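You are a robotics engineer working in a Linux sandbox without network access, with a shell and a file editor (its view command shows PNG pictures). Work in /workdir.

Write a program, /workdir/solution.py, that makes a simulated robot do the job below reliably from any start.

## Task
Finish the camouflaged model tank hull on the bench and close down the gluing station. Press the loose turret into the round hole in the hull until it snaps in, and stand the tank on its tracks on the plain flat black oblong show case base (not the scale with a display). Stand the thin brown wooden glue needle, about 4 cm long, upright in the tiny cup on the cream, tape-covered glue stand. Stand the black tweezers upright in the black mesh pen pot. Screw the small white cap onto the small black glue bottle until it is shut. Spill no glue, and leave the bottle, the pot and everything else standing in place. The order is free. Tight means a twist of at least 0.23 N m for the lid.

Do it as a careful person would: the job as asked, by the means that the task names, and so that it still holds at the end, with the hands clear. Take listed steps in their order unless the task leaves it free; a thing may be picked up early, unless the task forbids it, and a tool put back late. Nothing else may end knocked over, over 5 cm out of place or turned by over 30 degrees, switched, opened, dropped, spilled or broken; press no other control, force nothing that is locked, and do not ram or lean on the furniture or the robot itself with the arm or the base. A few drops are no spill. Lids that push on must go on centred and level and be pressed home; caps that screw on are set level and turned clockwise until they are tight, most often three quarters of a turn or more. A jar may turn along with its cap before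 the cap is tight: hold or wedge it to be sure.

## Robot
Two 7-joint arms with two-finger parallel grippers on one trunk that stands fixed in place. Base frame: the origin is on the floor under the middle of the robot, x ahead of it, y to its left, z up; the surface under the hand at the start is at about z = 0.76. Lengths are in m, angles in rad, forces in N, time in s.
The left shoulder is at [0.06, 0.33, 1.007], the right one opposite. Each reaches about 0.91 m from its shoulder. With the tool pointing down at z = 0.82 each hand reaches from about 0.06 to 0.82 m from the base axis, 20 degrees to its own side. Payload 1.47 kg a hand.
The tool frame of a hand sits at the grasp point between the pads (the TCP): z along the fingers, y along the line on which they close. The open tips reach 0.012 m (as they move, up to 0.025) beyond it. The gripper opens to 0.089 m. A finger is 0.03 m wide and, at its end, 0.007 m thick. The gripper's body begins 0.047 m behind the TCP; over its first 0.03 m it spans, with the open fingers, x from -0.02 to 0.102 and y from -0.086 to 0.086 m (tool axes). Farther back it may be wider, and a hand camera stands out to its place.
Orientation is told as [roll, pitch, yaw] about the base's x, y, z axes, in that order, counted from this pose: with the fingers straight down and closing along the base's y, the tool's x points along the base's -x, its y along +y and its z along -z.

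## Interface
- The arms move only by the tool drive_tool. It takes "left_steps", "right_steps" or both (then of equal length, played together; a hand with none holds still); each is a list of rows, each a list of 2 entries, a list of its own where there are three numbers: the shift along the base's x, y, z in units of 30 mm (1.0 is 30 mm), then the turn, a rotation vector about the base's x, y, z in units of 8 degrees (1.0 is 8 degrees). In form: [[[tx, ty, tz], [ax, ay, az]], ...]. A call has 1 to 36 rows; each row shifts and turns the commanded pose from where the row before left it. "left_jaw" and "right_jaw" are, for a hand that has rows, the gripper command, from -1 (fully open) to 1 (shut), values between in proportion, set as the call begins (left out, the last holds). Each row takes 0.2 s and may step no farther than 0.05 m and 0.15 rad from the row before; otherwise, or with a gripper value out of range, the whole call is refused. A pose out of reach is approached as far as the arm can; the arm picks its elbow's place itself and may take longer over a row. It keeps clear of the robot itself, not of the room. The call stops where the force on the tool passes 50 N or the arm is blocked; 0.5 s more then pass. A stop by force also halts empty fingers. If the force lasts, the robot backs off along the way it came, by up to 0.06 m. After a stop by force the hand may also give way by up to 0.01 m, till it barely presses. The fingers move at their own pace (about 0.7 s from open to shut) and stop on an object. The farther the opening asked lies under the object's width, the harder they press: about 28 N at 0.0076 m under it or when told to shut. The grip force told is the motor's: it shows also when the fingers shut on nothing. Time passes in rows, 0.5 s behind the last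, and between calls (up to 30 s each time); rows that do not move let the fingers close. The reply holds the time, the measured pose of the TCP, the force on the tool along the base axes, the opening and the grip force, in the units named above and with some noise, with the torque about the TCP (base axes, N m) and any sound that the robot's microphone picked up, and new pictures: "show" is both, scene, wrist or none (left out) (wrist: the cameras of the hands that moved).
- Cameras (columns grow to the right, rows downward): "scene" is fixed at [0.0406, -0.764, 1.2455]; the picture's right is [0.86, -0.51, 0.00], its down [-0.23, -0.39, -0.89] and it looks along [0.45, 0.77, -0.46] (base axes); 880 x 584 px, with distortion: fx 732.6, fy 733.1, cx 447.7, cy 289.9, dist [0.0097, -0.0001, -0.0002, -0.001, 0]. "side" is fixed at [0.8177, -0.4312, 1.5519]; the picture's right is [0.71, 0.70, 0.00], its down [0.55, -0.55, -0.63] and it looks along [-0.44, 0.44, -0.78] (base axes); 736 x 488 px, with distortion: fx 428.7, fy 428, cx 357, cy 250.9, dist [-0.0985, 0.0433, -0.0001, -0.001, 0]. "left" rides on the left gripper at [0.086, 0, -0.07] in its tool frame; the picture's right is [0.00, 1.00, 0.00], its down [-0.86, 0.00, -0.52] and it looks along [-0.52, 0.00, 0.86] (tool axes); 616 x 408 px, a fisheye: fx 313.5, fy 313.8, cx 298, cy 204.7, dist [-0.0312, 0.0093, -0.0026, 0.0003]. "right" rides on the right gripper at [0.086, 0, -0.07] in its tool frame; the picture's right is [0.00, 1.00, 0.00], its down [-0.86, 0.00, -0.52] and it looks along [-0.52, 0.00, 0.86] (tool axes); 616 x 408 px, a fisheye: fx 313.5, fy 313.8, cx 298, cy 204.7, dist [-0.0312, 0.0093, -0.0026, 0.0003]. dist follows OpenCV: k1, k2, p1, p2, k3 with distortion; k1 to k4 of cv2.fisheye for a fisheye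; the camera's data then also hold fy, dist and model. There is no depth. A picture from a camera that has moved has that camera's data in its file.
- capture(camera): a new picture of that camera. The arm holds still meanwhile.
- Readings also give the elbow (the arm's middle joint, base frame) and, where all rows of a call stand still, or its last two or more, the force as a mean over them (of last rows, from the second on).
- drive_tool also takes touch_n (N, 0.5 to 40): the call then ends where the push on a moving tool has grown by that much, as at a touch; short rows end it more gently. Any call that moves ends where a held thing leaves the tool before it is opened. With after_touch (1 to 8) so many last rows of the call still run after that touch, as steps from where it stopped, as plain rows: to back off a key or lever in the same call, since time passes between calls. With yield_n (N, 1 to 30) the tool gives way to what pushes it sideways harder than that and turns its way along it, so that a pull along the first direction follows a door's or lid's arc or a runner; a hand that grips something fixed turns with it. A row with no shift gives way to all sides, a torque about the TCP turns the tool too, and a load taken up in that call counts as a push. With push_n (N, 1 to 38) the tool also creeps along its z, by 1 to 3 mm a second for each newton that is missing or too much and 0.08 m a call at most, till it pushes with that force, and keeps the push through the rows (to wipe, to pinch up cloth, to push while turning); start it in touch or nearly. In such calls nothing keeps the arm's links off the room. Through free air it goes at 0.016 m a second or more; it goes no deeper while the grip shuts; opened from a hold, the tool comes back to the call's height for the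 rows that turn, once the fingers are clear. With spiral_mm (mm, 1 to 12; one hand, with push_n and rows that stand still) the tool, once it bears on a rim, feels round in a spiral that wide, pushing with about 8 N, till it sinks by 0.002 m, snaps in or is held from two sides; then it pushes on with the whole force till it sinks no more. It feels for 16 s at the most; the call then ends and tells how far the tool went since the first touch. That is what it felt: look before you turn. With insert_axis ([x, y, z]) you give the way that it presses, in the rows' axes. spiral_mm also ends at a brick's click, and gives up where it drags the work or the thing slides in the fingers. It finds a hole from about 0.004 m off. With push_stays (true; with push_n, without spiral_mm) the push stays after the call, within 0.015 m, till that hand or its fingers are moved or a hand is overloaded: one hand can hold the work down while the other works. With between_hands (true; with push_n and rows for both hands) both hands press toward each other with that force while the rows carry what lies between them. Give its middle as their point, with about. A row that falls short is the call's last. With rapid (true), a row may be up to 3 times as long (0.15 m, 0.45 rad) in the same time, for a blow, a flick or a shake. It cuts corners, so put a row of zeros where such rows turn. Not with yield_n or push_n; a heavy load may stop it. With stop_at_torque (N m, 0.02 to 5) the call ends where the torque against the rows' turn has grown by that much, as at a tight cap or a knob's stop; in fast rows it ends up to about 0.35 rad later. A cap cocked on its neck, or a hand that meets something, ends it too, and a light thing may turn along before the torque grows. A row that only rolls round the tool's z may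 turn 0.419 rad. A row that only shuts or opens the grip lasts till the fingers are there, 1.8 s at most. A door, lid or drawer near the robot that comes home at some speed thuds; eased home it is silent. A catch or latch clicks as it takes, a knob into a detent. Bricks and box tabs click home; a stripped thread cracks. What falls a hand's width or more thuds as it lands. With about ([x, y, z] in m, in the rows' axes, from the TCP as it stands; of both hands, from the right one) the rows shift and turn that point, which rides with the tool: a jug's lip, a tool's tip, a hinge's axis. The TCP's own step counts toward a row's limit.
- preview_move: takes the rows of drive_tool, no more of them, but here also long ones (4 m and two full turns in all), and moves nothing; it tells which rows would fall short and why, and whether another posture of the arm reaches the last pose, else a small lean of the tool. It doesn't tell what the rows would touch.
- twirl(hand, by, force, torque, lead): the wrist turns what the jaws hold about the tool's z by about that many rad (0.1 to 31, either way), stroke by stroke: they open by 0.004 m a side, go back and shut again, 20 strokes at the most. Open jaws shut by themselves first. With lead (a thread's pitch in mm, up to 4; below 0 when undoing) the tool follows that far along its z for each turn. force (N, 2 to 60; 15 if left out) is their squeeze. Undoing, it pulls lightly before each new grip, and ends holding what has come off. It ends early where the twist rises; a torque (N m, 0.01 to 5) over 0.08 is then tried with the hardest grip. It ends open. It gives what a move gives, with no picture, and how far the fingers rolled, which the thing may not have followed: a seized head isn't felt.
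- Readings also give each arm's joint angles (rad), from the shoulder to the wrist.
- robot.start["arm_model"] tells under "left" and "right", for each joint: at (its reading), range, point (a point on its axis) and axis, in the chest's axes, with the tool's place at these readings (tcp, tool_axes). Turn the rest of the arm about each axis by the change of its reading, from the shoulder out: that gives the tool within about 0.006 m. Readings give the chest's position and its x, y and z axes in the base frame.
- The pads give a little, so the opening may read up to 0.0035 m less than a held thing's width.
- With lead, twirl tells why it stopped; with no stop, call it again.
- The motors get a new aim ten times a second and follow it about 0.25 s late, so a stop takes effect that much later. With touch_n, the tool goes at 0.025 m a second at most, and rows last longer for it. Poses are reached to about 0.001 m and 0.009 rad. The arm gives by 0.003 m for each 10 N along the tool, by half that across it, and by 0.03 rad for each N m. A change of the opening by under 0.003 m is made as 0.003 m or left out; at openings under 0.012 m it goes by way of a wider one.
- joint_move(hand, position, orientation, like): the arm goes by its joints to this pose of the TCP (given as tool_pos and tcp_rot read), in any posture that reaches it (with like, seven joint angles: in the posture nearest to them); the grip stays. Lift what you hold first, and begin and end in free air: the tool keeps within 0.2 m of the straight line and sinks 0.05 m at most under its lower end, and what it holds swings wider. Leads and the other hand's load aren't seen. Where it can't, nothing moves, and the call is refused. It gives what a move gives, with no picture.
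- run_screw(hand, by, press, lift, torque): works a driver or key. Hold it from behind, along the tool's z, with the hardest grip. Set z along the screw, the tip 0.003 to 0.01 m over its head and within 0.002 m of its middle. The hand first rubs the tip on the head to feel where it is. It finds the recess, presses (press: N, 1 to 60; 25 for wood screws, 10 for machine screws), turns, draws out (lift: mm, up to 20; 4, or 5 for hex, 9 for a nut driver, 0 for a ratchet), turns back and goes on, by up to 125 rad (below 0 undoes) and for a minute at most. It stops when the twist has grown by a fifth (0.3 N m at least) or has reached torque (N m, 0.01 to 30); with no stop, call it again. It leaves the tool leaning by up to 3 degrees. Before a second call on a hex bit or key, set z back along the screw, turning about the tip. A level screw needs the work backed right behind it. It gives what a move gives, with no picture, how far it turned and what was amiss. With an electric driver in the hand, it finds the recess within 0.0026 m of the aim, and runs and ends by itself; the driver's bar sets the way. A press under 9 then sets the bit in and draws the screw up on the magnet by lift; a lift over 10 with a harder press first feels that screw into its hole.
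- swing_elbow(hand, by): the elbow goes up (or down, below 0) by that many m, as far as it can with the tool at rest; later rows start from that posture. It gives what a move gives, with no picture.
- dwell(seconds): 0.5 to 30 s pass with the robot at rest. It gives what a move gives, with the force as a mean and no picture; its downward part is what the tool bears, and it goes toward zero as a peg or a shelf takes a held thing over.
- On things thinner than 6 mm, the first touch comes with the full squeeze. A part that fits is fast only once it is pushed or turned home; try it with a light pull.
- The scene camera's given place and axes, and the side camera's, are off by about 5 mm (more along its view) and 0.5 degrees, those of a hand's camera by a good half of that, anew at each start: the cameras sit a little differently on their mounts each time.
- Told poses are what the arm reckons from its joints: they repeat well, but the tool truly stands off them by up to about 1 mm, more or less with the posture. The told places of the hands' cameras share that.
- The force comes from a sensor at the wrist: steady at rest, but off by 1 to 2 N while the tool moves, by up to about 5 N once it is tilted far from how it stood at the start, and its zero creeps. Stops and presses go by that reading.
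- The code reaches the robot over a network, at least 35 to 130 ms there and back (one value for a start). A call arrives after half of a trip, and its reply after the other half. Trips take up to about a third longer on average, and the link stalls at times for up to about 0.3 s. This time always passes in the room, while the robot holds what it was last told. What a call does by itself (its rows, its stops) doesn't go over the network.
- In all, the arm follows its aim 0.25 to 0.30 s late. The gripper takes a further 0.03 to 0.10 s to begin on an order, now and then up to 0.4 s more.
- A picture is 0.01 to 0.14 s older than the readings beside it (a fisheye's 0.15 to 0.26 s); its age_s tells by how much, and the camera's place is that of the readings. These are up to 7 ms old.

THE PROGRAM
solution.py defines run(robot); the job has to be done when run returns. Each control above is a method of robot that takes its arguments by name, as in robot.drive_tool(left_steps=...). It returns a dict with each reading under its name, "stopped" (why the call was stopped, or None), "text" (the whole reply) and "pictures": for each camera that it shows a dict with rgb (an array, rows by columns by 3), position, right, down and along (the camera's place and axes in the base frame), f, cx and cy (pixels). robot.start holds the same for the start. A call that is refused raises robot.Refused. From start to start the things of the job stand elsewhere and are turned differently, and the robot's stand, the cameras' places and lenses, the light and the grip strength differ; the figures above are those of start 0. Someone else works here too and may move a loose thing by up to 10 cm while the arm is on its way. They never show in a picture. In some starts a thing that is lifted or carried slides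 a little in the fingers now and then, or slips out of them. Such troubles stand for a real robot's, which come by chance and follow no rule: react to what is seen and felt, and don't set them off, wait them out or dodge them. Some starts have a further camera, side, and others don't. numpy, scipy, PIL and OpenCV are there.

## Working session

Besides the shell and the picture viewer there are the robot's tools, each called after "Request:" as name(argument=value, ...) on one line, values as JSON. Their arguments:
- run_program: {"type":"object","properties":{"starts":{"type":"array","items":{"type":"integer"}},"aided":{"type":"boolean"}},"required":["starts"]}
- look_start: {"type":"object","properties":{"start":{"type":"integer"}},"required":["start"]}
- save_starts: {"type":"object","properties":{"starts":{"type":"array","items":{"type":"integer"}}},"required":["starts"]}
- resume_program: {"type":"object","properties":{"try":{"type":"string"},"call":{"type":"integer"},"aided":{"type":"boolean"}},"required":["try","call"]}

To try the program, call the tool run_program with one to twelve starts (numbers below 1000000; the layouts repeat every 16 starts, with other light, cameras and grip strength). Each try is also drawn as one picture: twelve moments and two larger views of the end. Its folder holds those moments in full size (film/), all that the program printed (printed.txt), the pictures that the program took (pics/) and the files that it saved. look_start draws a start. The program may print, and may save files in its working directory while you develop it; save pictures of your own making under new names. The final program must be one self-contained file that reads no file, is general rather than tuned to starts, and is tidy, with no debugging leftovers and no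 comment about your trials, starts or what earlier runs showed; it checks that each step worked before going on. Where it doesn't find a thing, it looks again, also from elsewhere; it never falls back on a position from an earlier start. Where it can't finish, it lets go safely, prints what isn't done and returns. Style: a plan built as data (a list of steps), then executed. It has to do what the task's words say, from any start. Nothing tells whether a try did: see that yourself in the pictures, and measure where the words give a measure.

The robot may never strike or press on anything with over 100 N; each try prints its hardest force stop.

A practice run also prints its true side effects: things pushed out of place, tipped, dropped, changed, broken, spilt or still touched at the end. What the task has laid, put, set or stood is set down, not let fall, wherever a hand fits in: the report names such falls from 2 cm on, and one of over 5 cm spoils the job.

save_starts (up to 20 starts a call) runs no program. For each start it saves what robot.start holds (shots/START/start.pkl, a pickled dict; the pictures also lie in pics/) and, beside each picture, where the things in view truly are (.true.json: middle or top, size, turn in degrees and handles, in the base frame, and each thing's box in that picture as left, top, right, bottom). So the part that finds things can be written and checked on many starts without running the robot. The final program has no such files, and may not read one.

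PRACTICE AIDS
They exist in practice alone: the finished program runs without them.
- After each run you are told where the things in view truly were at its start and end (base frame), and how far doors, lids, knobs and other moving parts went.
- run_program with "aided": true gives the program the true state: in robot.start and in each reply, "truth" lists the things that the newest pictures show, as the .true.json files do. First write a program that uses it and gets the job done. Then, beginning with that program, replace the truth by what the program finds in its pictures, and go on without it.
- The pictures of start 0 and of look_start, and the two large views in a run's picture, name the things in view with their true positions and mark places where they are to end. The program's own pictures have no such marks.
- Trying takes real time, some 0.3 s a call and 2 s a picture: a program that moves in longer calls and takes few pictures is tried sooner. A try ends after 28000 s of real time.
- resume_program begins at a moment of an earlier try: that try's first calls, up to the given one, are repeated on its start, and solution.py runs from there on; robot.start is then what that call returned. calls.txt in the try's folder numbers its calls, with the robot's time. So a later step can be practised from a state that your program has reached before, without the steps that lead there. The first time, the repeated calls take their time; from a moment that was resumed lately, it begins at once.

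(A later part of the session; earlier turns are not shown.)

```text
truly, at the start (base frame, m): model tank hull middle [0.331, 0.148, 0.771], turned 165.0 degrees; case top [0.316, 0.278, 0.772], turned -92.0 degrees; glue needle middle [0.273, 0.175, 0.762], turned -90.0 degrees; glue cup top [0.331, 0.009, 0.779], turned -90.0 degrees; black tweezers middle [0.227, -0.072, 0.764], turned 82.0 degrees; pen pot top [0.654, -0.178, 0.764], turned -148.0 degrees; lens glue bottle middle [0.528, -0.121, 0.796], turned 156.0 degrees; curing box power switch middle [0.495, -0.315, 0.866], turned to 8.0 degrees (shut 8.0, open -8.0); show case middle [0.316, 0.278, 0.766], turned -92.0 degrees; grey turret tray middle [0.585, 0.265, 0.768], turned -90.0 degrees; dusting brush middle [0.462, 0.395, 0.765], turned -86.0 degrees; lid middle [0.48, -0.17, 0.768], turned -90.0 degrees; model stowage box middle [0.405, 0.08, 0.761], turned 20.0 degrees; model turret middle [0.585, 0.317, 0.773], turned -89.0 degrees; foil snippet middle [0.416, 0.058, 0.76], its own corners [[0.408, 0.067, 0.76], [0.406, 0.051, 0.76], [0.424, 0.049, 0.76], [0.426, 0.065, 0.76]], 100% lying open; used foil sheet middle [0.36, -0.162, 0.76], its own corners [[0.309, -0.143, 0.76], [0.323, -0.201, 0.76], [0.41, -0.181, 0.76], [0.397, -0.122, 0.76]], 100% lying open
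truly, at the end (base frame, m): model tank hull middle [0.321, 0.277, 0.783], turned -93.0 degrees; case top [0.316, 0.278, 0.772], turned -92.0 degrees; glue cup top [0.331, 0.009, 0.779], turned -90.0 degrees; black tweezers middle [0.668, -0.197, 0.831], turned 120.0 degrees; pen pot top [0.654, -0.178, 0.764], turned -147.0 degrees; lens glue bottle middle [0.529, -0.12, 0.796], turned 152.0 degrees; curing box start button middle [0.495, -0.44, 0.867], slid to -0.0 (shut 0.0, open 0.004); curing box power switch middle [0.495, -0.315, 0.866], turned to 8.0 degrees (shut 8.0, open -8.0); nearly empty bag of model parts middle [0.325, 0.404, 0.765]; model turret middle [0.291, 0.278, 0.796], turned -92.0 degrees; curing box cord middle [0.367, -0.574, 0.775]; curing box middle [0.55, -0.38, 0.812], turned -90.0 degrees; show case middle [0.316, 0.278, 0.766], turned -92.0 degrees; dusting brush middle [0.462, 0.395, 0.765], turned -86.0 degrees; curing box drawer middle [0.499, -0.38, 0.782], slid to 0.0 (shut 0.0, open 0.15); fume fan switch middle [0.6, -0.63, 0.936], turned to 8.0 degrees (shut 8.0, open -8.0)
truly, parts that move: curing box power switch turns from 8 (shut) to -8 (open) degrees: 8 at the start, 8 to 8 on the way, 8 at the end; curing box start button slides from 0 (shut) to 4 (open) mm: -0 at the start, -0 to -0 on the way, -0 at the end; zero button slides from 0 (shut) to 4 (open) mm: -0 at the start, -0 to -0 on the way, -0 at the end; count button slides from 0 (shut) to 5 (open) mm: -0 at the start, -0 to -0 on the way, -0 at the end; curing box drawer slides from 0 (shut) to 150 (open) mm: 0 at the start, 0 to 0 on the way, 0 at the end; fume fan switch turns from 8 (shut) to -8 (open) degrees: 8 at the start, 8 to 8 on the way, 8 at the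 end; black tweezers leaf turns from 0 (shut) to 2 (open) degrees: -0 at the start, -0 to -0 on the way, -0 at the end
setback, stand the tweezers in the pen pot: the left arm was stopped (left hand): the held thing left the tool; the commanded pose is now the measured one

start 11: the program ran to its end; ended at 422 s after 286 calls; force stops 0; side effects: none; picture: runs/035_start11/film.png
truly, at the start (base frame, m): model tank hull middle [0.33, 0.09, 0.771], turned 14.0 degrees; case top [0.254, 0.244, 0.772], turned -95.0 degrees; glue needle middle [0.273, 0.125, 0.762], turned -90.0 degrees; glue cup top [0.331, -0.041, 0.779], turned -90.0 degrees; black tweezers middle [0.242, -0.299, 0.764], turned -58.0 degrees; pen pot top [0.637, -0.231, 0.764], turned 59.0 degrees; lens glue bottle middle [0.25, -0.127, 0.796], turned 81.0 degrees; curing box power switch middle [0.495, -0.365, 0.866], turned to 8.0 degrees (shut 8.0, open -8.0); curing box middle [0.55, -0.43, 0.812], turned -90.0 degrees; lid middle [0.48, -0.22, 0.768], turned -90.0 degrees; curing box start button middle [0.495, -0.49, 0.867], slid to -0.0 (shut 0.0, open 0.004); pen pot middle [0.637, -0.231, 0.809], turned 59.0 degrees; curing box drawer middle [0.499, -0.43, 0.782], slid to 0.0 (shut 0.0, open 0.15); used foil sheet middle [0.36, -0.212, 0.76], its own corners [[0.309, -0.193, 0.76], [0.323, -0.251, 0.76], [0.41, -0.231, 0.76], [0.397, -0.172, 0.76]], 100% lying open; holographic foil sheet middle [0.345, -0.141, 0.76], its own corners [[0.282, -0.115, 0.76], [0.299, -0.192, 0.765], [0.408, -0.168, 0.76], [0.391, -0.09, 0.76]], 100% lying open; clear backing film middle [0.288, -0.196, 0.76], its own corners [[0.271, -0.174, 0.76], [0.284, -0.223, 0.76],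 [0.305, -0.217, 0.76], [0.292, -0.169, 0.76]], 100% lying open
truly, at the end (base frame, m): model tank hull middle [0.252, 0.246, 0.783], turned 86.0 degrees; case top [0.254, 0.244, 0.772], turned -95.0 degrees; glue needle middle [0.336, -0.039, 0.794], turned -74.0 degrees; glue cup top [0.331, -0.041, 0.779], turned -90.0 degrees; black tweezers middle [0.658, -0.216, 0.832], turned -152.0 degrees; pen pot top [0.637, -0.231, 0.764], turned 59.0 degrees; lens glue bottle middle [0.251, -0.125, 0.796], turned 73.0 degrees; curing box start button middle [0.495, -0.49, 0.867], slid to -0.0 (shut 0.0, open 0.004); curing box power switch middle [0.495, -0.365, 0.866], turned to 8.0 degrees (shut 8.0, open -8.0); nearly empty bag of model parts middle [0.325, 0.354, 0.765]; model turret middle [0.229, 0.248, 0.796], turned -95.0 degrees; curing box middle [0.55, -0.43, 0.812], turned -90.0 degrees; curing box drawer middle [0.499, -0.43, 0.782], slid to 0.0 (shut 0.0, open 0.15); curing box cord middle [0.367, -0.624, 0.775]; dusting brush middle [0.462, 0.345, 0.765], turned -86.0 degrees; show case middle [0.254, 0.244, 0.766], turned -95.0 degrees
truly, parts that move: curing box power switch turns from 8 (shut) to -8 (open) degrees: 8 at the start, 8 to 8 on the way, 8 at the end; curing box start button slides from 0 (shut) to 4 (open) mm: -0 at the start, -0 to -0 on the way, -0 at the end; curing box drawer slides from 0 (shut) to 150 (open) mm: 0 at the start, 0 to 0 on the way, 0 at the end; zero button slides from 0 (shut) to 4 (open) mm: -0 at the start, -0 to -0 on the way, -0 at the end; count button slides from 0 (shut) to 5 (open) mm: -0 at the start, -0 to -0 on the way, -0 at the end; black tweezers leaf turns from 0 (shut) to 2 (open) degrees: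 -0 at the start, -0 to 0.6 on the way, -0 at the end; fume fan switch turns from 8 (shut) to -8 (open) degrees: 8 at the start, 8 to 8 on the way, 8 at the end
setback, press the turret into the hull: the turret would not go in

start 12: the program ran to its end; ended at 332 s after 200 calls; force stops 0; side effects: none; picture: runs/035_start12/film.png
truly, at the start (base frame, m): model tank hull middle [0.346, 0.051, 0.771], turned -95.0 degrees; case top [0.35, 0.203, 0.772], turned -178.0 degrees; glue needle middle [0.273, 0.125, 0.762], turned -90.0 degrees; glue cup top [0.331, -0.041, 0.779], turned -90.0 degrees; black tweezers middle [0.225, -0.147, 0.764], turned 126.0 degrees; pen pot top [0.636, -0.247, 0.764], turned -118.0 degrees; lens glue bottle middle [0.615, -0.161, 0.796], turned 134.0 degrees; curing box power switch middle [0.495, -0.365, 0.866], turned to 8.0 degrees (shut 8.0, open -8.0); show case middle [0.35, 0.203, 0.766], turned -178.0 degrees; lid middle [0.48, -0.22, 0.768], turned -90.0 degrees; used foil sheet middle [0.36, -0.212, 0.76], its own corners [[0.309, -0.193, 0.76], [0.323, -0.251, 0.76], [0.41, -0.231, 0.76], [0.397, -0.172, 0.76]], 100% lying open; model stowage box middle [0.405, 0.03, 0.761], turned 20.0 degrees; grey turret tray middle [0.585, 0.215, 0.768], turned -90.0 degrees; dusting brush middle [0.462, 0.345, 0.765], turned -86.0 degrees; foil snippet middle [0.416, 0.008, 0.76], its own corners [[0.408, 0.017, 0.76], [0.406, 0.001, 0.76], [0.424, -0.001, 0.76], [0.426, 0.015, 0.76]], 100% lying open; holographic foil sheet middle [0.345, -0.141, 0.76], its own corners [[0.282, -0.115, 0.76], [0.299, -0.192, 0.765], [0.408, -0.168, 0.76], [0.391, -0.09, 0.76]], 100% lying open
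truly, at the end (base frame, m): model tank hull middle [0.35, 0.206, 0.783], turned 2.0 degrees; case top [0.35, 0.203, 0.772], turned -178.0 degrees; glue needle middle [0.337, -0.041, 0.794], turned -111.0 degrees; glue cup top [0.331, -0.041, 0.779], turned -90.0 degrees; black tweezers middle [0.651, -0.267, 0.832], turned 120.0 degrees; pen pot top [0.636, -0.247, 0.764], turned -118.0 degrees; lens glue bottle middle [0.618, -0.162, 0.796], turned 125.0 degrees; curing box start button middle [0.495, -0.49, 0.867], slid to -0.0 (shut 0.0, open 0.004); curing box power switch middle [0.495, -0.365, 0.866], turned to 8.0 degrees (shut 8.0, open -8.0); nearly empty bag of model parts middle [0.325, 0.354, 0.765]; curing box middle [0.55, -0.43, 0.812], turned -90.0 degrees; curing box drawer middle [0.499, -0.43, 0.782], slid to 0.0 (shut 0.0, open 0.15); curing box cord middle [0.367, -0.624, 0.775]; model turret middle [0.352, 0.175, 0.796], turned 4.0 degrees; dusting brush middle [0.462, 0.345, 0.765], turned -86.0 degrees; inspection card middle [0.49, 0.52, 0.76], turned -97.0 degrees
truly, parts that move: curing box power switch turns from 8 (shut) to -8 (open) degrees: 8 at the start, 8 to 8 on the way, 8 at the end; curing box start button slides from 0 (shut) to 4 (open) mm: -0 at the start, -0 to -0 on the way, -0 at the end; zero button slides from 0 (shut) to 4 (open) mm: -0 at the start, -0 to -0 on the way, -0 at the end; count button slides from 0 (shut) to 5 (open) mm: -0 at the start, -0 to -0 on the way, -0 at the end; curing box drawer slides from 0 (shut) to 150 (open) mm: 0 at the start, 0 to 0 on the way, 0 at the end; fume fan switch turns from 8 (shut) to -8 (open) degrees: 8 at the start, 8 to 8 on the way, 8 at the end; fan rotor turns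 from 0 (shut) to 360 (open) degrees: 0 at the start, 0 to 0 on the way, 0 at the end; black tweezers leaf turns from 0 (shut) to 2 (open) degrees: -0 at the start, -0 to -0 on the way, -0 at the end

start 13: the program ran to its end; ended at 364 s after 246 calls; force stops 0; side effects: none; picture: runs/035_start13/film.png
truly, at the start (base frame, m): model tank hull middle [0.394, 0.142, 0.771], turned 180.0 degrees; case top [0.306, 0.272, 0.772], turned -76.0 degrees; glue needle middle [0.273, 0.175, 0.762], turned -90.0 degrees; glue cup top [0.331, 0.009, 0.779], turned -90.0 degrees; black tweezers middle [0.319, -0.256, 0.764], turned -10.0 degrees; pen pot top [0.635, -0.199, 0.764], turned 160.0 degrees; lens glue bottle middle [0.513, -0.223, 0.796], turned -59.0 degrees; show case middle [0.306, 0.272, 0.766], turned -76.0 degrees; model stowage box middle [0.405, 0.08, 0.761], turned 20.0 degrees; foil snippet middle [0.416, 0.058, 0.76], its own corners [[0.408, 0.067, 0.76], [0.406, 0.051, 0.76], [0.424, 0.049, 0.76], [0.426, 0.065, 0.76]], 100% lying open; curing box power switch middle [0.495, -0.315, 0.866], turned to 8.0 degrees (shut 8.0, open -8.0); foil offcut middle [0.458, 0.051, 0.76], its own corners [[0.43, 0.091, 0.76], [0.439, 0.007, 0.76], [0.483, 0.011, 0.76], [0.485, 0.097, 0.76]], 100% lying open; foil snippet middle [0.415, 0.038, 0.76], its own corners [[0.405, 0.042, 0.76], [0.407, 0.03, 0.76], [0.425, 0.034, 0.76], [0.423, 0.046, 0.76]], 100% lying open; grey turret tray middle [0.585, 0.265, 0.768], turned -90.0 degrees; dusting brush middle [0.462, 0.395, 0.765], turned -86.0 degrees; used foil sheet middle [0.36, -0.162, 0.76], its own corners [[0.309, -0.143, 0.76], [0.323, -0.201, 0.76], [0.41, -0.181, 0.76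], [0.397, -0.122, 0.76]], 100% lying open
truly, at the end (base frame, m): model tank hull middle [0.304, 0.27, 0.783], turned 104.0 degrees; case top [0.307, 0.272, 0.772], turned -76.0 degrees; glue needle middle [0.329, 0.008, 0.795], turned 53.0 degrees; glue cup top [0.331, 0.009, 0.779], turned -90.0 degrees; black tweezers middle [0.652, -0.218, 0.832], turned 115.0 degrees; pen pot top [0.635, -0.199, 0.764], turned 160.0 degrees; lens glue bottle middle [0.516, -0.221, 0.796], turned -64.0 degrees; curing box start button middle [0.495, -0.44, 0.867], slid to -0.0 (shut 0.0, open 0.004); curing box power switch middle [0.495, -0.315, 0.866], turned to 8.0 degrees (shut 8.0, open -8.0); nearly empty bag of model parts middle [0.325, 0.404, 0.765]; model turret middle [0.333, 0.278, 0.796], turned 105.0 degrees; curing box cord middle [0.367, -0.574, 0.775]; curing box middle [0.55, -0.38, 0.812], turned -90.0 degrees; show case middle [0.307, 0.272, 0.766], turned -76.0 degrees; dusting brush middle [0.462, 0.395, 0.765], turned -86.0 degrees; curing box drawer middle [0.499, -0.38, 0.782], slid to 0.0 (shut 0.0, open 0.15)
truly, parts that move: curing box power switch turns from 8 (shut) to -8 (open) degrees: 8 at the start, 8 to 8 on the way, 8 at the end; curing box start button slides from 0 (shut) to 4 (open) mm: -0 at the start, -0 to -0 on the way, -0 at the end; zero button slides from 0 (shut) to 4 (open) mm: -0 at the start, -0 to -0 on the way, -0 at the end; count button slides from 0 (shut) to 5 (open) mm: -0 at the start, -0 to -0 on the way, -0 at the end; curing box drawer slides from 0 (shut) to 150 (open) mm: 0 at the start, 0 to 0 on the way, 0 at the end; fume fan switch turns from 8 (shut) to -8 (open) degrees: 8 at the start, 8 to 8 on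 the way, 8 at the end; black tweezers leaf turns from 0 (shut) to 2 (open) degrees: -0 at the start, -0 to 1.9 on the way, -0 at the end
setback, stand the tweezers in the pen pot: the right arm was at the end of its reach

start 14: the program ran to its end; ended at 431 s after 281 calls; force stops 0; side effects: none; picture: runs/035_start14/film.png
truly, at the start (base frame, m): model tank hull middle [0.43, 0.169, 0.771], turned 161.0 degrees; case top [0.256, 0.253, 0.773], turned -64.0 degrees; glue needle middle [0.273, 0.175, 0.762], turned -90.0 degrees; glue cup top [0.331, 0.009, 0.779], turned -90.0 degrees; black tweezers middle [0.201, -0.209, 0.764], turned -85.0 degrees; pen pot top [0.583, -0.211, 0.764], turned 180.0 degrees; lens glue bottle middle [0.413, -0.244, 0.796], turned 124.0 degrees; model stowage box middle [0.405, 0.08, 0.761], turned 20.0 degrees; foil offcut middle [0.458, 0.051, 0.76], its own corners [[0.43, 0.091, 0.76], [0.439, 0.007, 0.76], [0.483, 0.011, 0.76], [0.485, 0.097, 0.76]], 100% lying open; foil snippet middle [0.416, 0.058, 0.76], its own corners [[0.408, 0.067, 0.76], [0.406, 0.051, 0.76], [0.424, 0.049, 0.76], [0.426, 0.065, 0.76]], 100% lying open; foil snippet middle [0.415, 0.038, 0.76], its own corners [[0.405, 0.042, 0.76], [0.407, 0.03, 0.76], [0.425, 0.034, 0.76], [0.423, 0.046, 0.76]], 100% lying open; curing box power switch middle [0.495, -0.315, 0.866], turned to 8.0 degrees (shut 8.0, open -8.0); model road wheel middle [0.376, 0.023, 0.762], turned -69.0 degrees; model road wheel middle [0.396, -0.008, 0.766], turned 87.0 degrees; rolled tape scrap middle [0.362, 0.016, 0.762], turned 7.0 degrees; small parts tin middle [0.38, -0.016, 0.769], turned -90.0 degrees
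truly, at the end (base frame, m): model tank hull middle [0.252, 0.255, 0.784], turned 117.0 degrees; case top [0.256, 0.254, 0.773], turned -64.0 degrees; glue needle middle [0.333, 0.005, 0.794], turned 31.0 degrees; glue cup top [0.331, 0.009, 0.779], turned -90.0 degrees; black tweezers middle [0.606, -0.193, 0.833], turned -149.0 degrees; pen pot top [0.585, -0.21, 0.764], turned -179.0 degrees; lens glue bottle middle [0.414, -0.242, 0.796], turned 117.0 degrees; curing box start button middle [0.495, -0.44, 0.867], slid to -0.0 (shut 0.0, open 0.004); curing box power switch middle [0.495, -0.315, 0.866], turned to 8.0 degrees (shut 8.0, open -8.0); nearly empty bag of model parts middle [0.325, 0.404, 0.765]; lid middle [0.414, -0.242, 0.829], turned 3.0 degrees; model turret middle [0.231, 0.245, 0.797], turned -64.0 degrees; curing box cord middle [0.367, -0.574, 0.775]; curing box middle [0.55, -0.38, 0.812], turned -90.0 degrees; curing box drawer middle [0.499, -0.38, 0.782], slid to 0.0 (shut 0.0, open 0.15); dusting brush middle [0.462, 0.395, 0.765], turned -86.0 degrees
truly, parts that move: curing box power switch turns from 8 (shut) to -8 (open) degrees: 8 at the start, 8 to 8 on the way, 8 at the end; curing box start button slides from 0 (shut) to 4 (open) mm: -0 at the start, -0 to -0 on the way, -0 at the end; zero button slides from 0 (shut) to 4 (open) mm: -0 at the start, -0 to -0 on the way, -0 at the end; count button slides from 0 (shut) to 5 (open) mm: -0 at the start, -0 to -0 on the way, -0 at the end; curing box drawer slides from 0 (shut) to 150 (open) mm: 0 at the start, 0 to 0 on the way, 0 at the end; fume fan switch turns from 8 (shut) to -8 (open) degrees: 8 at the start, 8 to 8 on the way, 8 at the end; black tweezers leaf turns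 from 0 (shut) to 2 (open) degrees: -0 at the start, -0 to -0 on the way, -0 at the end
setback, press the turret into the hull: the turret would not go in

start 15: the program ran to its end; ended at 297 s after 201 calls; force stops 0; side effects: none; picture: runs/035_start15/film.png
truly, at the start (base frame, m): model tank hull middle [0.426, 0.087, 0.771], turned -79.0 degrees; case top [0.28, 0.229, 0.772], turned 91.0 degrees; glue needle middle [0.273, 0.125, 0.762], turned -90.0 degrees; glue cup top [0.331, -0.041, 0.779], turned -90.0 degrees; black tweezers middle [0.278, -0.301, 0.764], turned -85.0 degrees; pen pot top [0.552, -0.252, 0.764], turned 14.0 degrees; lens glue bottle middle [0.396, -0.309, 0.796], turned -72.0 degrees; curing box power switch middle [0.495, -0.365, 0.866], turned to 8.0 degrees (shut 8.0, open -8.0); model stowage box middle [0.405, 0.03, 0.761], turned 20.0 degrees; foil snippet middle [0.416, 0.008, 0.76], its own corners [[0.408, 0.017, 0.76], [0.406, 0.001, 0.76], [0.424, -0.001, 0.76], [0.426, 0.015, 0.76]], 100% lying open; foil offcut middle [0.458, 0.001, 0.76], its own corners [[0.43, 0.041, 0.76], [0.439, -0.043, 0.76], [0.483, -0.039, 0.76], [0.485, 0.047, 0.76]], 100% lying open; foil snippet middle [0.415, -0.012, 0.76], its own corners [[0.405, -0.008, 0.76], [0.407, -0.02, 0.76], [0.425, -0.016, 0.76], [0.423, -0.004, 0.76]], 100% lying open; grey turret tray middle [0.585, 0.215, 0.768], turned -90.0 degrees; model road wheel middle [0.376, -0.027, 0.762], turned -69.0 degrees; pen pot middle [0.552, -0.252, 0.809], turned 14.0 degrees; lid middle [0.48, -0.22, 0.768], turned -90.0 degrees
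truly, at the end (base frame, m): model tank hull middle [0.282, 0.231, 0.783], turned -88.0 degrees; case top [0.28, 0.229, 0.772], turned 91.0 degrees; glue cup top [0.331, -0.041, 0.779], turned -90.0 degrees; black tweezers middle [0.574, -0.237, 0.832], turned -150.0 degrees; pen pot top [0.554, -0.253, 0.764], turned 14.0 degrees; lens glue bottle middle [0.398, -0.308, 0.796], turned -78.0 degrees; curing box start button middle [0.495, -0.49, 0.867], slid to -0.0 (shut 0.0, open 0.004); curing box power switch middle [0.495, -0.365, 0.866], turned to 8.0 degrees (shut 8.0, open -8.0); lid middle [0.398, -0.308, 0.829], turned 4.0 degrees; nearly empty bag of model parts middle [0.325, 0.354, 0.765]; curing box middle [0.55, -0.43, 0.812], turned -90.0 degrees; model turret middle [0.251, 0.229, 0.796], turned -87.0 degrees; curing box drawer middle [0.499, -0.43, 0.782], slid to 0.0 (shut 0.0, open 0.15); curing box cord middle [0.367, -0.624, 0.775]; dusting brush middle [0.462, 0.345, 0.765], turned -86.0 degrees; show case middle [0.28, 0.229, 0.766], turned 91.0 degrees
truly, parts that move: curing box power switch turns from 8 (shut) to -8 (open) degrees: 8 at the start, 8 to 8 on the way, 8 at the end; curing box start button slides from 0 (shut) to 4 (open) mm: -0 at the start, -0 to -0 on the way, -0 at the end; zero button slides from 0 (shut) to 4 (open) mm: -0 at the start, -0 to -0 on the way, -0 at the end; count button slides from 0 (shut) to 5 (open) mm: -0 at the start, -0 to -0 on the way, -0 at the end; black tweezers leaf turns from 0 (shut) to 2 (open) degrees: -0 at the start, -0 to -0 on the way, -0 at the end; curing box drawer slides from 0 (shut) to 150 (open) mm: 0 at the start, 0 to 0 on the way, 0 at the end; fume fan switch turns from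 8 (shut) to -8 (open) degrees: 8 at the start, 8 to 8 on the way, 8 at the end
```

```bash
cd /workdir; ls runs | tail -13 | tr '\n' ' '
```

```text
034_start5 035_start10 035_start11 035_start12 035_start13 035_start14 035_start15 035_start4 035_start5 035_start6 035_start7 035_start8 035_start9 
```

```bash
cd /workdir; for s in 5 9; do echo == $s; sed -n '/done: stand the needle/,/done: press the turret/p' runs/035_start$s/trace.txt | grep -v "reach ()" | cut -c1-150; done
```

```text
== 5
done: stand the needle in the glue cup
   reach ('hull',) left [0.4191 0.1279 0.8257] [225.  31.] ->  cost 0.0 cpu 0.1 t 181
   reach ('turret',) left [0.6233 0.3168 0.8297] [ 1. 31.] -> [0.661  0.3175 0.7967] [1. 0.] cost 0.0 cpu 0.1 t 186
   touch False [0.6601 0.3174 0.7965] [1. 0.] aim z 0.7967 F [ 0.  -0.2  0.4] gap 0.042
   shut left 0.0356 [0.6598 0.317  0.797 ] [1. 0.] F [-0.5 -0.6  0.6]
   reach ('hull',) left [0.3913 0.101  0.829 ] [-5.  0.] -> [0.3913 0.101  0.821 ] [-5.  0.] cost 0.0 cpu 0.1 t 198
      [18 t=198] model turret: [0.635, 0.317, 0.773] -89.0 -> [0.365, 0.103, 0.806] -95.0 tilt 0
   touch True [0.3891 0.101  0.8133] [-5.  0.] aim z 0.7970 F [-0.7  0.2  0.3] gap 0.0356
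   press '' [0.391  0.1002 0.8108] [-5.  1.] F [1.2 0.  3.5]
   touch True [0.3926 0.1036 0.8134] [-5.  0.] aim z 0.7970 F [-0.2  0.5  0.4] gap 0.0352
   press '' [0.3934 0.1024 0.812 ] [-5.  0.] F [ 1.2 -0.2  3.5]
   touch True [0.3881 0.1042 0.8124] [-5. -0.] aim z 0.7970 F [-0.4  0.   0.1] gap 0.0352
   press '' [0.3895 0.1031 0.8122] [-5.  0.] F [ 0.7 -0.6  4.2]
   touch True [0.393  0.0981 0.8119] [-5.  0.] aim z 0.7970 F [ 0.1 -0.2  0.5] gap 0.0352
   press '' [0.3944 0.0961 0.8118] [-5.  1.] F [ 1.8 -1.   5.1]
   touch True [0.3932 0.0993 0.8116] [-5. -0.] aim z 0.7970 F [-0.1  0.1  0.7] gap 0.0352
   press '' [0.3951 0.0981 0.8115] [-5.  0.] F [ 1.9 -0.4  5. ]
   touch True [0.3896 0.0993 0.8125] [-5. -0.] aim z 0.7970 F [-0.1  0.   0.8] gap 0.0352
   press '' [0.3912 0.0984 0.8118] [-5.  0.] F [ 1.  -1.4  5.8]
   touch True [0.388  0.0996 0.8122] [-5. -0.] aim z 0.7970 F [-0.2  0.   1. ] gap 0.0356
   press '' [0.389  0.0986 0.8124] [-5.  0.] F [ 1.3 -0.7  3.7]
setback, press the turret into the hull: the turret would not go in
      [19 t=251] model tank hull: [0.396, 0.101, 0.771] -95.0 -> [0.403, 0.097, 0.771] -94.0 tilt 0
      [19 t=251] model turret: [0.365, 0.103, 0.806] -95.0 -> [0.636, 0.317, 0.815] -89.0 tilt 22
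   touch True [0.6593 0.3185 0.7962] [1. 0.] aim z 0.7930 F [ 0.5 -0.2  1.5] gap 0.0356
   reach ('hull',) left [0.3925 0.139  0.8257] [270.  31.] ->  cost 0.0 cpu 0.1 t 270
   reach ('hull',) left [0.3995 0.1349 0.8257] [270.  31.] ->  cost 0.0 cpu 0.1 t 277
   reach ('turret',) left [0.6233 0.3168 0.8297] [ 1. 31.] -> [0.661  0.3175 0.7967] [1. 0.] cost 2.0 cpu 0.1 t 282
      [22 t=282] model turret: [0.636, 0.317, 0.815] -89.0 -> [0.628, 0.32, 0.773] -90.0 tilt 0
   touch True [0.6538 0.3208 0.7985] [-0. -0.] aim z 0.7967 F [-0.5  0.3  1. ] gap 0.0416
   shut left 0.0348 [0.6538 0.3209 0.7986] [-0. -0.] F [-0.4  0.1  0.4]
   reach ('hull',) left [0.3996 0.0963 0.8306] [176.  -0.] -> [0.3996 0.0963 0.8226] [176.  -0.] cost 1.0 cpu 0.1 t 296
      [23 t=296] model turret: [0.628, 0.32, 0.773] -90.0 -> [0.424, 0.095, 0.805] 87.0 tilt 1
   touch True [0.3982 0.0976 0.8157] [176.  -0.] aim z 0.7986 F [-0.6  0.5  0.5] gap 0.0348
   press 'snap' [0.3999 0.0962 0.8094] [176.   0.] F [-2.1  1.8 11.5]
done: press the turret into the hull
== 9
done: stand the needle in the glue cup
   reach ('hull',) left [0.439  0.0972 0.8257] [225.  31.] ->  cost 0.0 cpu 0.1 t 225
   posture off [ 0.39  0.34 -0.26  2.31  0.01 -0.04  0.18] [ 0.16  0.33 -0.13  2.28 -0.64 -0.01  0.71]
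   reach ('turret',) left [0.6233 0.2668 0.8297] [ 1. 31.] -> [0.661  0.2675 0.7967] [1. 0.] cost 0.0 cpu 0.3 t 233
   touch False [0.6609 0.2663 0.7959] [ 1. -0.] aim z 0.7967 F [-0.7  0.  -0.1] gap 0.0416
   shut left 0.0352 [0.6613 0.2663 0.7973] [ 1. -0.] F [-0.7 -0.3 -0.1]
   reach ('hull',) left [0.4136 0.0706 0.8293] [80. -0.] -> [0.4136 0.0706 0.8213] [80. -0.] cost 0.0 cpu 0.1 t 245
      [18 t=245] model turret: [0.635, 0.267, 0.773] -89.0 -> [0.409, 0.044, 0.805] -10.0 tilt 0
   touch True [0.4152 0.0699 0.8147] [80. -0.] aim z 0.7973 F [-0.6 -0.2  0.6] gap 0.0352
   press '' [0.4178 0.0679 0.8145] [80. -0.] F [-1.1  1.  11.2]
   touch True [0.4144 0.0697 0.8147] [80. -0.] aim z 0.7973 F [-0.8  0.1  0. ] gap 0.0352
   press '' [0.4161 0.0687 0.8148] [80.  0.] F [-3.2  2.2 13.8]
   touch True [0.413  0.0702 0.8146] [80.  0.] aim z 0.7973 F [-0.8 -0.1 -0.1] gap 0.0352
   press '' [0.4148 0.0695 0.8147] [81. -0.] F [-3.3  2.1 14.5]
   touch True [0.4124 0.0716 0.8147] [80.  0.] aim z 0.7973 F [-0.9 -0.1 -0.1] gap 0.0352
   press '' [0.4153 0.0694 0.8147] [80.  0.] F [-0.5 -1.1 11.2]
   touch True [0.4114 0.0723 0.8147] [80. -0.] aim z 0.7973 F [-0.7 -0.1  0.1] gap 0.0352
   press '' [0.4132 0.0713 0.8144] [81.  0.] F [-2.5  2.  11.9]
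   touch True [0.4111 0.0689 0.8147] [80. -0.] aim z 0.7973 F [-0.9  0.1  0.6] gap 0.0352
   press '' [0.4125 0.0674 0.8146] [81.  0.] F [-1.7  1.6 13.1]
   touch True [0.4165 0.0732 0.8146] [80.  0.] aim z 0.7973 F [-0.7 -0.5  0.3] gap 0.0352
   press '' [0.4183 0.0717 0.8146] [80. -0.] F [-1.5  0.8 12.8]
setback, press the turret into the hull: the turret would not go in
      [19 t=300] model tank hull: [0.413, 0.074, 0.771] -10.0 -> [0.417, 0.07, 0.771] -12.0 tilt 0
      [19 t=300] model turret: [0.409, 0.044, 0.805] -10.0 -> [0.634, 0.267, 0.803] -89.0 tilt 2
   touch True [0.6613 0.2662 0.7971] [ 1. -0.] aim z 0.7933 F [-0.6 -0.3  0.5] gap 0.0352
   reach ('hull',) left [0.4124 0.0329 0.8257] [90. 31.] ->  cost 0.0 cpu 0.1 t 318
   reach ('turret',) left [0.6233 0.2668 0.8297] [ 1. 31.] -> [0.661  0.2675 0.7967] [1. 0.] cost 2.0 cpu 0.3 t 326
      [21 t=326] model turret: [0.634, 0.267, 0.803] -89.0 -> [0.634, 0.266, 0.773] -89.0 tilt 0
   touch False [0.6599 0.2657 0.7967] [1. 0.] aim z 0.7967 F [-1.1  0.2 -0.3] gap 0.042
   shut left 0.0356 [0.66   0.2657 0.7971] [1. 0.] F [-1.   0.3 -0.2]
   reach ('hull',) left [0.4155 0.0667 0.8291] [-102.    0.] -> [0.4155 0.0667 0.8211] [-102.    0.] cost 1.0 cpu 0.1 t 337
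      [22 t=337] model turret: [0.634, 0.266, 0.773] -89.0 -> [0.42, 0.092, 0.806] 168.0 tilt 1
   touch True [0.4141 0.0666 0.8144] [-102.    0.] aim z 0.7971 F [-0.9  0.   0.2] gap 0.0356
   press '' [0.4161 0.0645 0.8143] [-102.    0.] F [-1.5 -0.7 10.7]
   touch True [0.4152 0.0667 0.814 ] [-102.    0.] aim z 0.7971 F [-0.9 -0.1 -0.3] gap 0.0356
   press '' [0.4182 0.0645 0.8085] [-102.    1.] F [-0.7 -0.8 10.5]
   touch True [0.4148 0.0686 0.8127] [-102.    0.] aim z 0.7971 F [-0.9  0.  -0.3] gap 0.0356
   press '' [0.4182 0.0657 0.8087] [-102.    1.] F [-0.3  0.5  9.4]
   touch True [0.4151 0.0673 0.81  ] [-102.   -0.] aim z 0.7971 F [-1.   0.  -0.5] gap 0.0352
   press '' [0.4184 0.0655 0.8088] [-102.    0.] F [-0.4 -1.4  9.6]
   touch True [0.4155 0.0668 0.8099] [-102.   -0.] aim z 0.7971 F [-1.   0.2  1.4] gap 0.0352
   press '' [0.418  0.0652 0.8088] [-102.    0.] F [-1.3 -0.9  9.4]
   touch True [0.4152 0.0674 0.8099] [-102.   -0.] aim z 0.7971 F [-1.2  0.3  1. ] gap 0.0352
   press '' [0.4178 0.0656 0.8088] [-102.    0.] F [-0.5 -1.1  9.5]
   touch True [0.4146 0.0679 0.8098] [-102.    0.] aim z 0.7971 F [-1.   0.1  0.9] gap 0.0352
   press 'snap' [0.4169 0.0659 0.8083] [-102.    0.] F [-1.3  0.8 11.2]
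done: press the turret into the hull
```

```bash
cd /workdir; for s in 6 10; do echo == $s; sed -n '/done: screw the cap/,/done: press the turret/p' runs/035_start$s/trace.txt | cut -c1-190 | head -22; done; grep -h "barred\|posture off" runs/035*/trace.txt | cut -c1-260 | head -20
```

```text
== 6
done: screw the cap tight
   reach () left [0.3  0.44 1.12] [225.  31.] ->  cost 0.0 cpu 0.1 t 162
   reach ('cup',) right [ 0.381  -0.0287  0.8447] [90. 31.] ->  cost 0.0 cpu 0.1 t 170
   reach ('needle',) right [0.2853 0.175  0.8257] [ 0. 31.] -> [0.3032 0.175  0.7877] [ 0. 49.] cost 5.0 cpu 0.5 t 180
   touch True [0.3034 0.1748 0.7878] [ 0. 49.] aim z 0.7837 F [-0.7 -1.3  1. ] gap 0.0136
   shut right 0.0036 [0.3034 0.1758 0.7875] [ 0. 50.] F [-0.9 -0.4  5.4]
setback, stand the needle in the glue cup: the right arm was stopped (right hand): the held thing left the tool; the commanded pose is now the measured one
setback on standing clear: drive_tool was refused: row 1 steps farther than a row can; nothing moved
setback, stand the needle in the glue cup: drive_tool was refused: row 1 steps farther than a row can; nothing moved
setback on standing clear: drive_tool was refused: row 1 steps farther than a row can; nothing moved
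   reach ('hull',) left [0.5104 0.2432 0.8257] [270.  31.] ->  cost 0.0 cpu 0.1 t 201
      [14 t=201] glue needle: [0.323, 0.175, 0.762] -90.0 -> [0.342, 0.198, 0.762] 127.0 tilt 90
   reach ('turret',) left [0.6233 0.3168 0.8297] [ 1. 31.] -> [0.661  0.3175 0.7967] [1. 0.] cost 0.0 cpu 0.2 t 209
   touch False [0.6603 0.318  0.7968] [1. 0.] aim z 0.7967 F [ 0.3 -0.1 -0.2] gap 0.042
   shut left 0.0356 [0.6603 0.3181 0.7968] [1. 0.] F [ 0.3 -0.2 -0.3]
   reach ('hull',) left [0.5109 0.2063 0.8288] [-84.   0.] -> [0.5109 0.2063 0.8208] [-84.   0.] cost 1.0 cpu 0.1 t 220
      [16 t=220] model turret: [0.635, 0.317, 0.773] -89.0 -> [0.508, 0.232, 0.804] -173.0 tilt 2
   touch True [0.5107 0.2075 0.8152] [-84.   1.] aim z 0.7968 F [ 0.4 -0.2  0.7] gap 0.0349
   press '' [0.513  0.2053 0.8104] [-84.   1.] F [-0.1 -0.8  7.6]
   touch True [0.5109 0.2067 0.8114] [-84.   0.] aim z 0.7968 F [-0.1 -0.2  1.7] gap 0.0349
   press '' [0.5118 0.2059 0.8103] [-84.   0.] F [0.  1.1 9.9]
   touch True [0.5097 0.2068 0.8148] [-84.   0.] aim z 0.7968 F [ 0.5 -0.3 -0.3] gap 0.0349
== 10
done: screw the cap tight
   reach () left [0.3  0.44 1.12] [225.  31.] ->  cost 0.0 cpu 0.1 t 170
   reach ('cup',) left [0.3576 0.0356 0.8447] [225.  31.] ->  cost 0.0 cpu 0.1 t 175
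   posture off [ 1.03 -0.14  0.56  2.92  2.18 -0.57 -0.68] [ 0.41 -0.26  1.13  2.88  2.4  -0.46 -0.94]
   reach ('needle',) left [0.2353 0.175  0.8257] [ 0. 31.] -> [0.2494 0.175  0.7861] [ 0. 57.] cost 2.5 cpu 0.6 t 186
   touch True [0.2507 0.1757 0.7863] [ 0. 57.] aim z 0.7821 F [-1.5 -0.5  1.5] gap 0.0136
   shut left 0.0035 [0.2512 0.1762 0.7858] [ 0. 57.] F [-1.7  0.2  8.5]
   reach ('cup',) left [0.3088 0.0201 0.8523] [150. -33.] -> [0.3088 0.0201 0.8203] [150. -33.] cost 0.0 cpu 0.4 t 204
      [14 t=204] glue needle: [0.273, 0.175, 0.762] -90.0 -> [0.329, 0.007, 0.831] 94.0 tilt 1
   reach () left [0.2933 0.009  0.8447] [ 0. 31.] ->  cost 0.0 cpu 0.3 t 220
      [15 t=220] glue needle: [0.329, 0.007, 0.831] 94.0 -> [0.333, 0.005, 0.794] 85.0 tilt 33
done: stand the needle in the glue cup
   reach () left [0.3  0.44 1.12] [135.  31.] ->  cost 0.0 cpu 0.2 t 226
   reach ('hull',) left [0.3319 0.1137 0.8257] [90. 31.] ->  cost 0.0 cpu 0.1 t 230
   reach ('turret',) left [0.5733 0.3168 0.8297] [ 1. 31.] -> [0.611  0.3175 0.7967] [1. 0.] cost 0.0 cpu 0.2 t 238
   touch False [0.6103 0.3174 0.7959] [1. 0.] aim z 0.7967 F [-0.1 -0.5 -0.5] gap 0.0419
   shut left 0.0355 [0.6103 0.3174 0.7962] [1. 0.] F [ 0.  -0.5 -0.4]
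   reach ('hull',) left [0.332  0.1521 0.8282] [-105.    0.] -> [0.332  0.1521 0.8202] [-105.    0.] cost 0.0 cpu 0.1 t 250
      [18 t=250] model turret: [0.585, 0.317, 0.773] -89.0 -> [0.338, 0.177, 0.805] 165.0 tilt 1
   touch True [0.3324 0.1525 0.8087] [-105.    1.] aim z 0.7962 F [-0.2 -0.3  0.5] gap 0.0355
   press 'snap' [0.3324 0.1522 0.8066] [-105.    1.] F [-2.5  1.4  9.1]
done: press the turret into the hull
   posture off [ 1.03 -0.14  0.56  2.92  2.18 -0.57 -0.68] [ 0.41 -0.26  1.13  2.88  2.4  -0.46 -0.94]
   posture off [ 1.03 -0.14  0.56  2.93  2.17 -0.58 -0.66] [ 0.41 -0.26  1.12  2.88  2.4  -0.46 -0.94]
   posture off [ 0.84 -0.25  0.39  3.03  2.06 -0.5  -0.74] [ 0.02 -0.44  1.    2.9   2.69 -0.3  -1.53]
   posture off [ 0.84 -0.25  0.39  3.03  2.06 -0.5  -0.73] [ 0.02 -0.44  1.    2.9   2.69 -0.3  -1.53]
   posture off [ 0.93 -0.16  0.65  2.92  2.19 -0.56 -0.7 ] [ 0.34 -0.29  1.17  2.87  2.46 -0.44 -1.01]
   posture off [ 0.42  0.34 -0.3   2.32 -0.04 -0.04  0.23] [ 0.17  0.34 -0.13  2.28 -0.62 -0.01  0.7 ]
   posture off [ 0.39  0.34 -0.26  2.31  0.01 -0.04  0.18] [ 0.16  0.33 -0.13  2.28 -0.64 -0.01  0.71]
```

```bash
cd /workdir; sed -n '/done: press the turret/,$p' runs/035_start10/trace.txt | cut -c1-170; echo; sed -n '/done: stand the tank/,$p' runs/035_start13/trace.txt | cut -c1-170; grep -l spiral runs/0[012]*/printed.txt; grep -h -i "spiral" runs/0[012]*/printed.txt | cut -c1-400 | head -12
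```

```text
done: press the turret into the hull
   reach () left [0.3  0.44 1.12] [225.  31.] ->  cost 0.0 cpu 0.1 t 267
   reach ('case',) left [0.3426 0.3046 0.8257] [225.  31.] ->  cost 0.0 cpu 0.1 t 272
      [19 t=272] model turret: [0.338, 0.177, 0.805] 165.0 -> [0.339, 0.177, 0.784] 165.0 tilt 0
   reach ('tank',) left [0.3421 0.1886 0.8257] [255.  31.] -> [0.3324 0.1522 0.8092] [255.   0.] cost 0.0 cpu 0.1 t 274
   touch False [0.3312 0.1508 0.8088] [-105.   -0.] aim z 0.8092 F [ 0.  -0.2 -0.3] gap 0.0456
   shut left 0.0352 [0.3311 0.1503 0.8091] [-105.   -0.] F [ 0.1 -0.4 -0.2]
   reach ('case',) left [0.3172 0.2775 0.8431] [-2. -0.] -> [0.3172 0.2775 0.8211] [-2. -0.] cost 0.1 cpu 0.1 t 287
      [21 t=287] model tank hull: [0.331, 0.148, 0.771] 165.0 -> [0.321, 0.277, 0.805] -92.0 tilt 0
      [21 t=287] model turret: [0.339, 0.177, 0.784] 165.0 -> [0.291, 0.278, 0.818] -92.0 tilt 0
   touch True [0.3185 0.2772 0.8214] [-2.  0.] aim z 0.8161 F [-0.1  0.   0.1] gap 0.0352
   reach () left [0.3172 0.2398 0.8377] [90. 31.] ->  cost 0.0 cpu 0.3 t 300
      [22 t=300] model tank hull: [0.321, 0.277, 0.805] -92.0 -> [0.321, 0.277, 0.783] -93.0 tilt 0
      [22 t=300] model turret: [0.291, 0.278, 0.818] -92.0 -> [0.291, 0.278, 0.796] -92.0 tilt 0
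done: stand the tank on the show case base
   reach () left [0.3  0.44 1.12] [90. 31.] ->  cost 0.0 cpu 0.1 t 303
   reach ('pot',) left [ 0.6274 -0.1514  0.8707] [315.  31.] ->  cost 0.5 cpu 0.1 t 314
      [23 t=314] lid: [0.53, -0.12, 0.829] -165.0 -> [0.529, -0.12, 0.829] 128.0 tilt 0
   reach ('tweezers',) left [ 0.2322 -0.0347  0.8257] [262.  31.] -> [ 0.2192 -0.1275  0.7852] [262.   0.] cost 0.0 cpu 1.6 t 319
   touch True [ 0.2189 -0.1284  0.7854] [-98.   0.] aim z 0.7812 F [0.2 0.3 0.8] gap 0.0195
   shut left 0.0029 [ 0.2186 -0.1286  0.7848] [-98.   0.] F [ 0.7 -0.4  1.2]
setback, stand the tweezers in the pen pot: the left arm was stopped (left hand): the held thing left the tool; the commanded pose is now the measured one
   reach () left [0.3  0.44 1.12] [225.  31.] ->  cost 0.0 cpu 0.1 t 339
   reach () left [0.3566 0.3566 0.9757] [225.  31.] ->  cost 0.0 cpu 0.1 t 343
      [25 t=343] black tweezers: [0.227, -0.072, 0.764] 82.0 -> [0.321, -0.087, 0.765] 62.0 tilt 0
   reach () left [0.58   0.3677 0.9757] [270.  31.] ->  cost 0.0 cpu 0.1 t 346
   reach () left [0.58   0.1377 0.9757] [270.  31.] ->  cost 0.0 cpu 0.1 t 349
   reach () left [0.3566 0.1266 0.9757] [225.  31.] ->  cost 0.0 cpu 0.1 t 352
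   reach () left [0.3  0.44 1.12] [225.  31.] ->  cost 0.0 cpu 0.1 t 356
   reach () right [ 0.3566 -0.3566  0.9757] [135.  31.] ->  cost 0.0 cpu 0.1 t 359
   reach () right [ 0.58   -0.3677  0.9757] [90. 31.] ->  cost 0.0 cpu 0.1 t 362
   reach () right [ 0.58   -0.1377  0.9757] [90. 31.] ->  cost 0.0 cpu 0.1 t 366
      [31 t=366] small parts tin: [0.38, -0.016, 0.769] -90.0 -> [0.385, -0.016, 0.769] -86.0 tilt 0
   reach () right [ 0.3566 -0.1266  0.9757] [135.  31.] ->  cost 0.0 cpu 0.1 t 370
   reach () right [ 0.3  -0.44  1.12] [135.  31.] ->  cost 0.0 cpu 0.1 t 373
   search [] missing
   reach ('pot',) left [ 0.6274 -0.1514  0.8707] [315.  31.] ->  cost 0.5 cpu 0.1 t 383
   reach ('tweezers',) left [ 0.3387 -0.0537  0.8257] [242.  31.] -> [ 0.296  -0.134   0.7891] [242. -25.] cost 0.0 cpu 0.7 t 388
   touch True [ 0.2967 -0.1338  0.7902] [-118.  -25.] aim z 0.7851 F [1.  0.6 0.9] gap 0.0195
   shut left 0.0029 [ 0.2965 -0.1346  0.79  ] [-118.  -25.] F [1.2 0.2 3.1]
   reach ('pot',) left [ 0.6547 -0.1785  1.0041] [300.  53.] -> [ 0.6602 -0.188   0.8901] [300.  53.] cost 0.0 cpu 0.3 t 402
      [35 t=402] glue needle: [0.333, 0.005, 0.794] 85.0 -> [0.792, 0.872, 0.002] 109.0 tilt 90
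      [35 t=402] black tweezers: [0.321, -0.087, 0.765] 62.0 -> [0.663, -0.186, 0.945] 118.0 tilt 75
   touch True [ 0.6599 -0.1871  0.8898] [-60.  53.] aim z 0.8801 F [-1.1 -2.1  1.3] gap 0.0024
   reach () left [ 0.6274 -0.1514  0.9307] [315.  31.] ->  cost 1.3 cpu 0.2 t 416
      [36 t=416] black tweezers: [0.663, -0.186, 0.945] 118.0 -> [0.668, -0.197, 0.831] 120.0 tilt 73
done: stand the tweezers in the pen pot
   reach () left [0.3  0.44 1.12] [225.  31.] ->  cost 0.0 cpu 0.1 t 423

done: stand the tank on the show case base
   reach () left [0.3  0.44 1.12] [225.  31.] ->  cost 0.0 cpu 0.1 t 274
   reach ('pot',) right [ 0.6084 -0.1724  0.8707] [315.  31.] ->  cost 0.5 cpu 0.1 t 279
      [23 t=279] lid: [0.516, -0.221, 0.829] 77.0 -> [0.516, -0.221, 0.829] 9.0 tilt 0
   posture off [ 0.84 -0.25  0.39  3.03  2.06 -0.5  -0.74] [ 0.02 -0.44  1.    2.9   2.69 -0.3  -1.53]
   reach ('tweezers',) right [ 0.2819 -0.2495  0.8257] [-10.  31.] -> [ 0.2666 -0.2468  0.7891] [-10.  25.] cost 0.0 cpu 0.8 t 291
setback, stand the tweezers in the pen pot: the right arm was at the end of its reach
   reach () right [ 0.3  -0.44  1.12] [135.  31.] ->  cost 0.0 cpu 0.1 t 308
   reach ('pot',) right [ 0.635  -0.2367  0.8707] [90. 31.] ->  cost 0.5 cpu 0.1 t 313
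   posture off [ 0.84 -0.25  0.39  3.03  2.06 -0.5  -0.73] [ 0.02 -0.44  1.    2.9   2.69 -0.3  -1.53]
   reach ('tweezers',) right [ 0.2819 -0.2495  0.8257] [-10.  31.] -> [ 0.2729 -0.2479  0.7877] [-10.  12.] cost 0.0 cpu 0.7 t 324
   touch True [ 0.2722 -0.2483  0.7878] [-11.  12.] aim z 0.7837 F [-0.3  0.1  1.1] gap 0.0198
   shut right 0.003 [ 0.2723 -0.248   0.7873] [-11.  12.] F [0.2 0.5 2.3]
   reach ('pot',) right [ 0.6372 -0.2002  0.9975] [120. -66.] -> [ 0.6427 -0.2097  0.8835] [120. -66.] cost 0.0 cpu 0.2 t 345
      [27 t=345] black tweezers: [0.319, -0.256, 0.764] -10.0 -> [0.644, -0.209, 0.945] 122.0 tilt 77
   touch True [ 0.6422 -0.2086  0.8847] [120. -66.] aim z 0.8735 F [-0.3  0.1  0.7] gap 0.003
   reach () right [ 0.635  -0.2367  0.9357] [90. 31.] ->  cost 1.3 cpu 0.2 t 361
      [28 t=361] black tweezers: [0.644, -0.209, 0.945] 122.0 -> [0.652, -0.218, 0.832] 115.0 tilt 76
done: stand the tweezers in the pen pot
   reach () right [ 0.3  -0.44  1.12] [90. 31.] ->  cost 0.0 cpu 0.1 t 364
runs/011_start0/printed.txt
runs/028_start0/printed.txt
spiral | None | [0.3692, 0.078, 0.8131] [0.007, -0.003, -0.274] F [-0.8, 2.4, 8.7] [-0.7, -0.15, 8.08] M [0.12, -0.02, 0.02] gap 0.0332 28.1 t 43.4 {'the left tool went since the first touch': [0.0013, 0.0024, -0.0002]}
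spiral right [ 0.6639 -0.0882  0.8621] [88.5 -0.2] F [0.7 0.2 7.3] M [-0.1   0.03  0.  ] gap 0.0172 q [ 0.52  0.73 -0.21  1.32  0.14  1.1  -1.24] t 45.4 {'the right tool went since the first touch': [-0.0019, 0.0002, -0.0001]}
```

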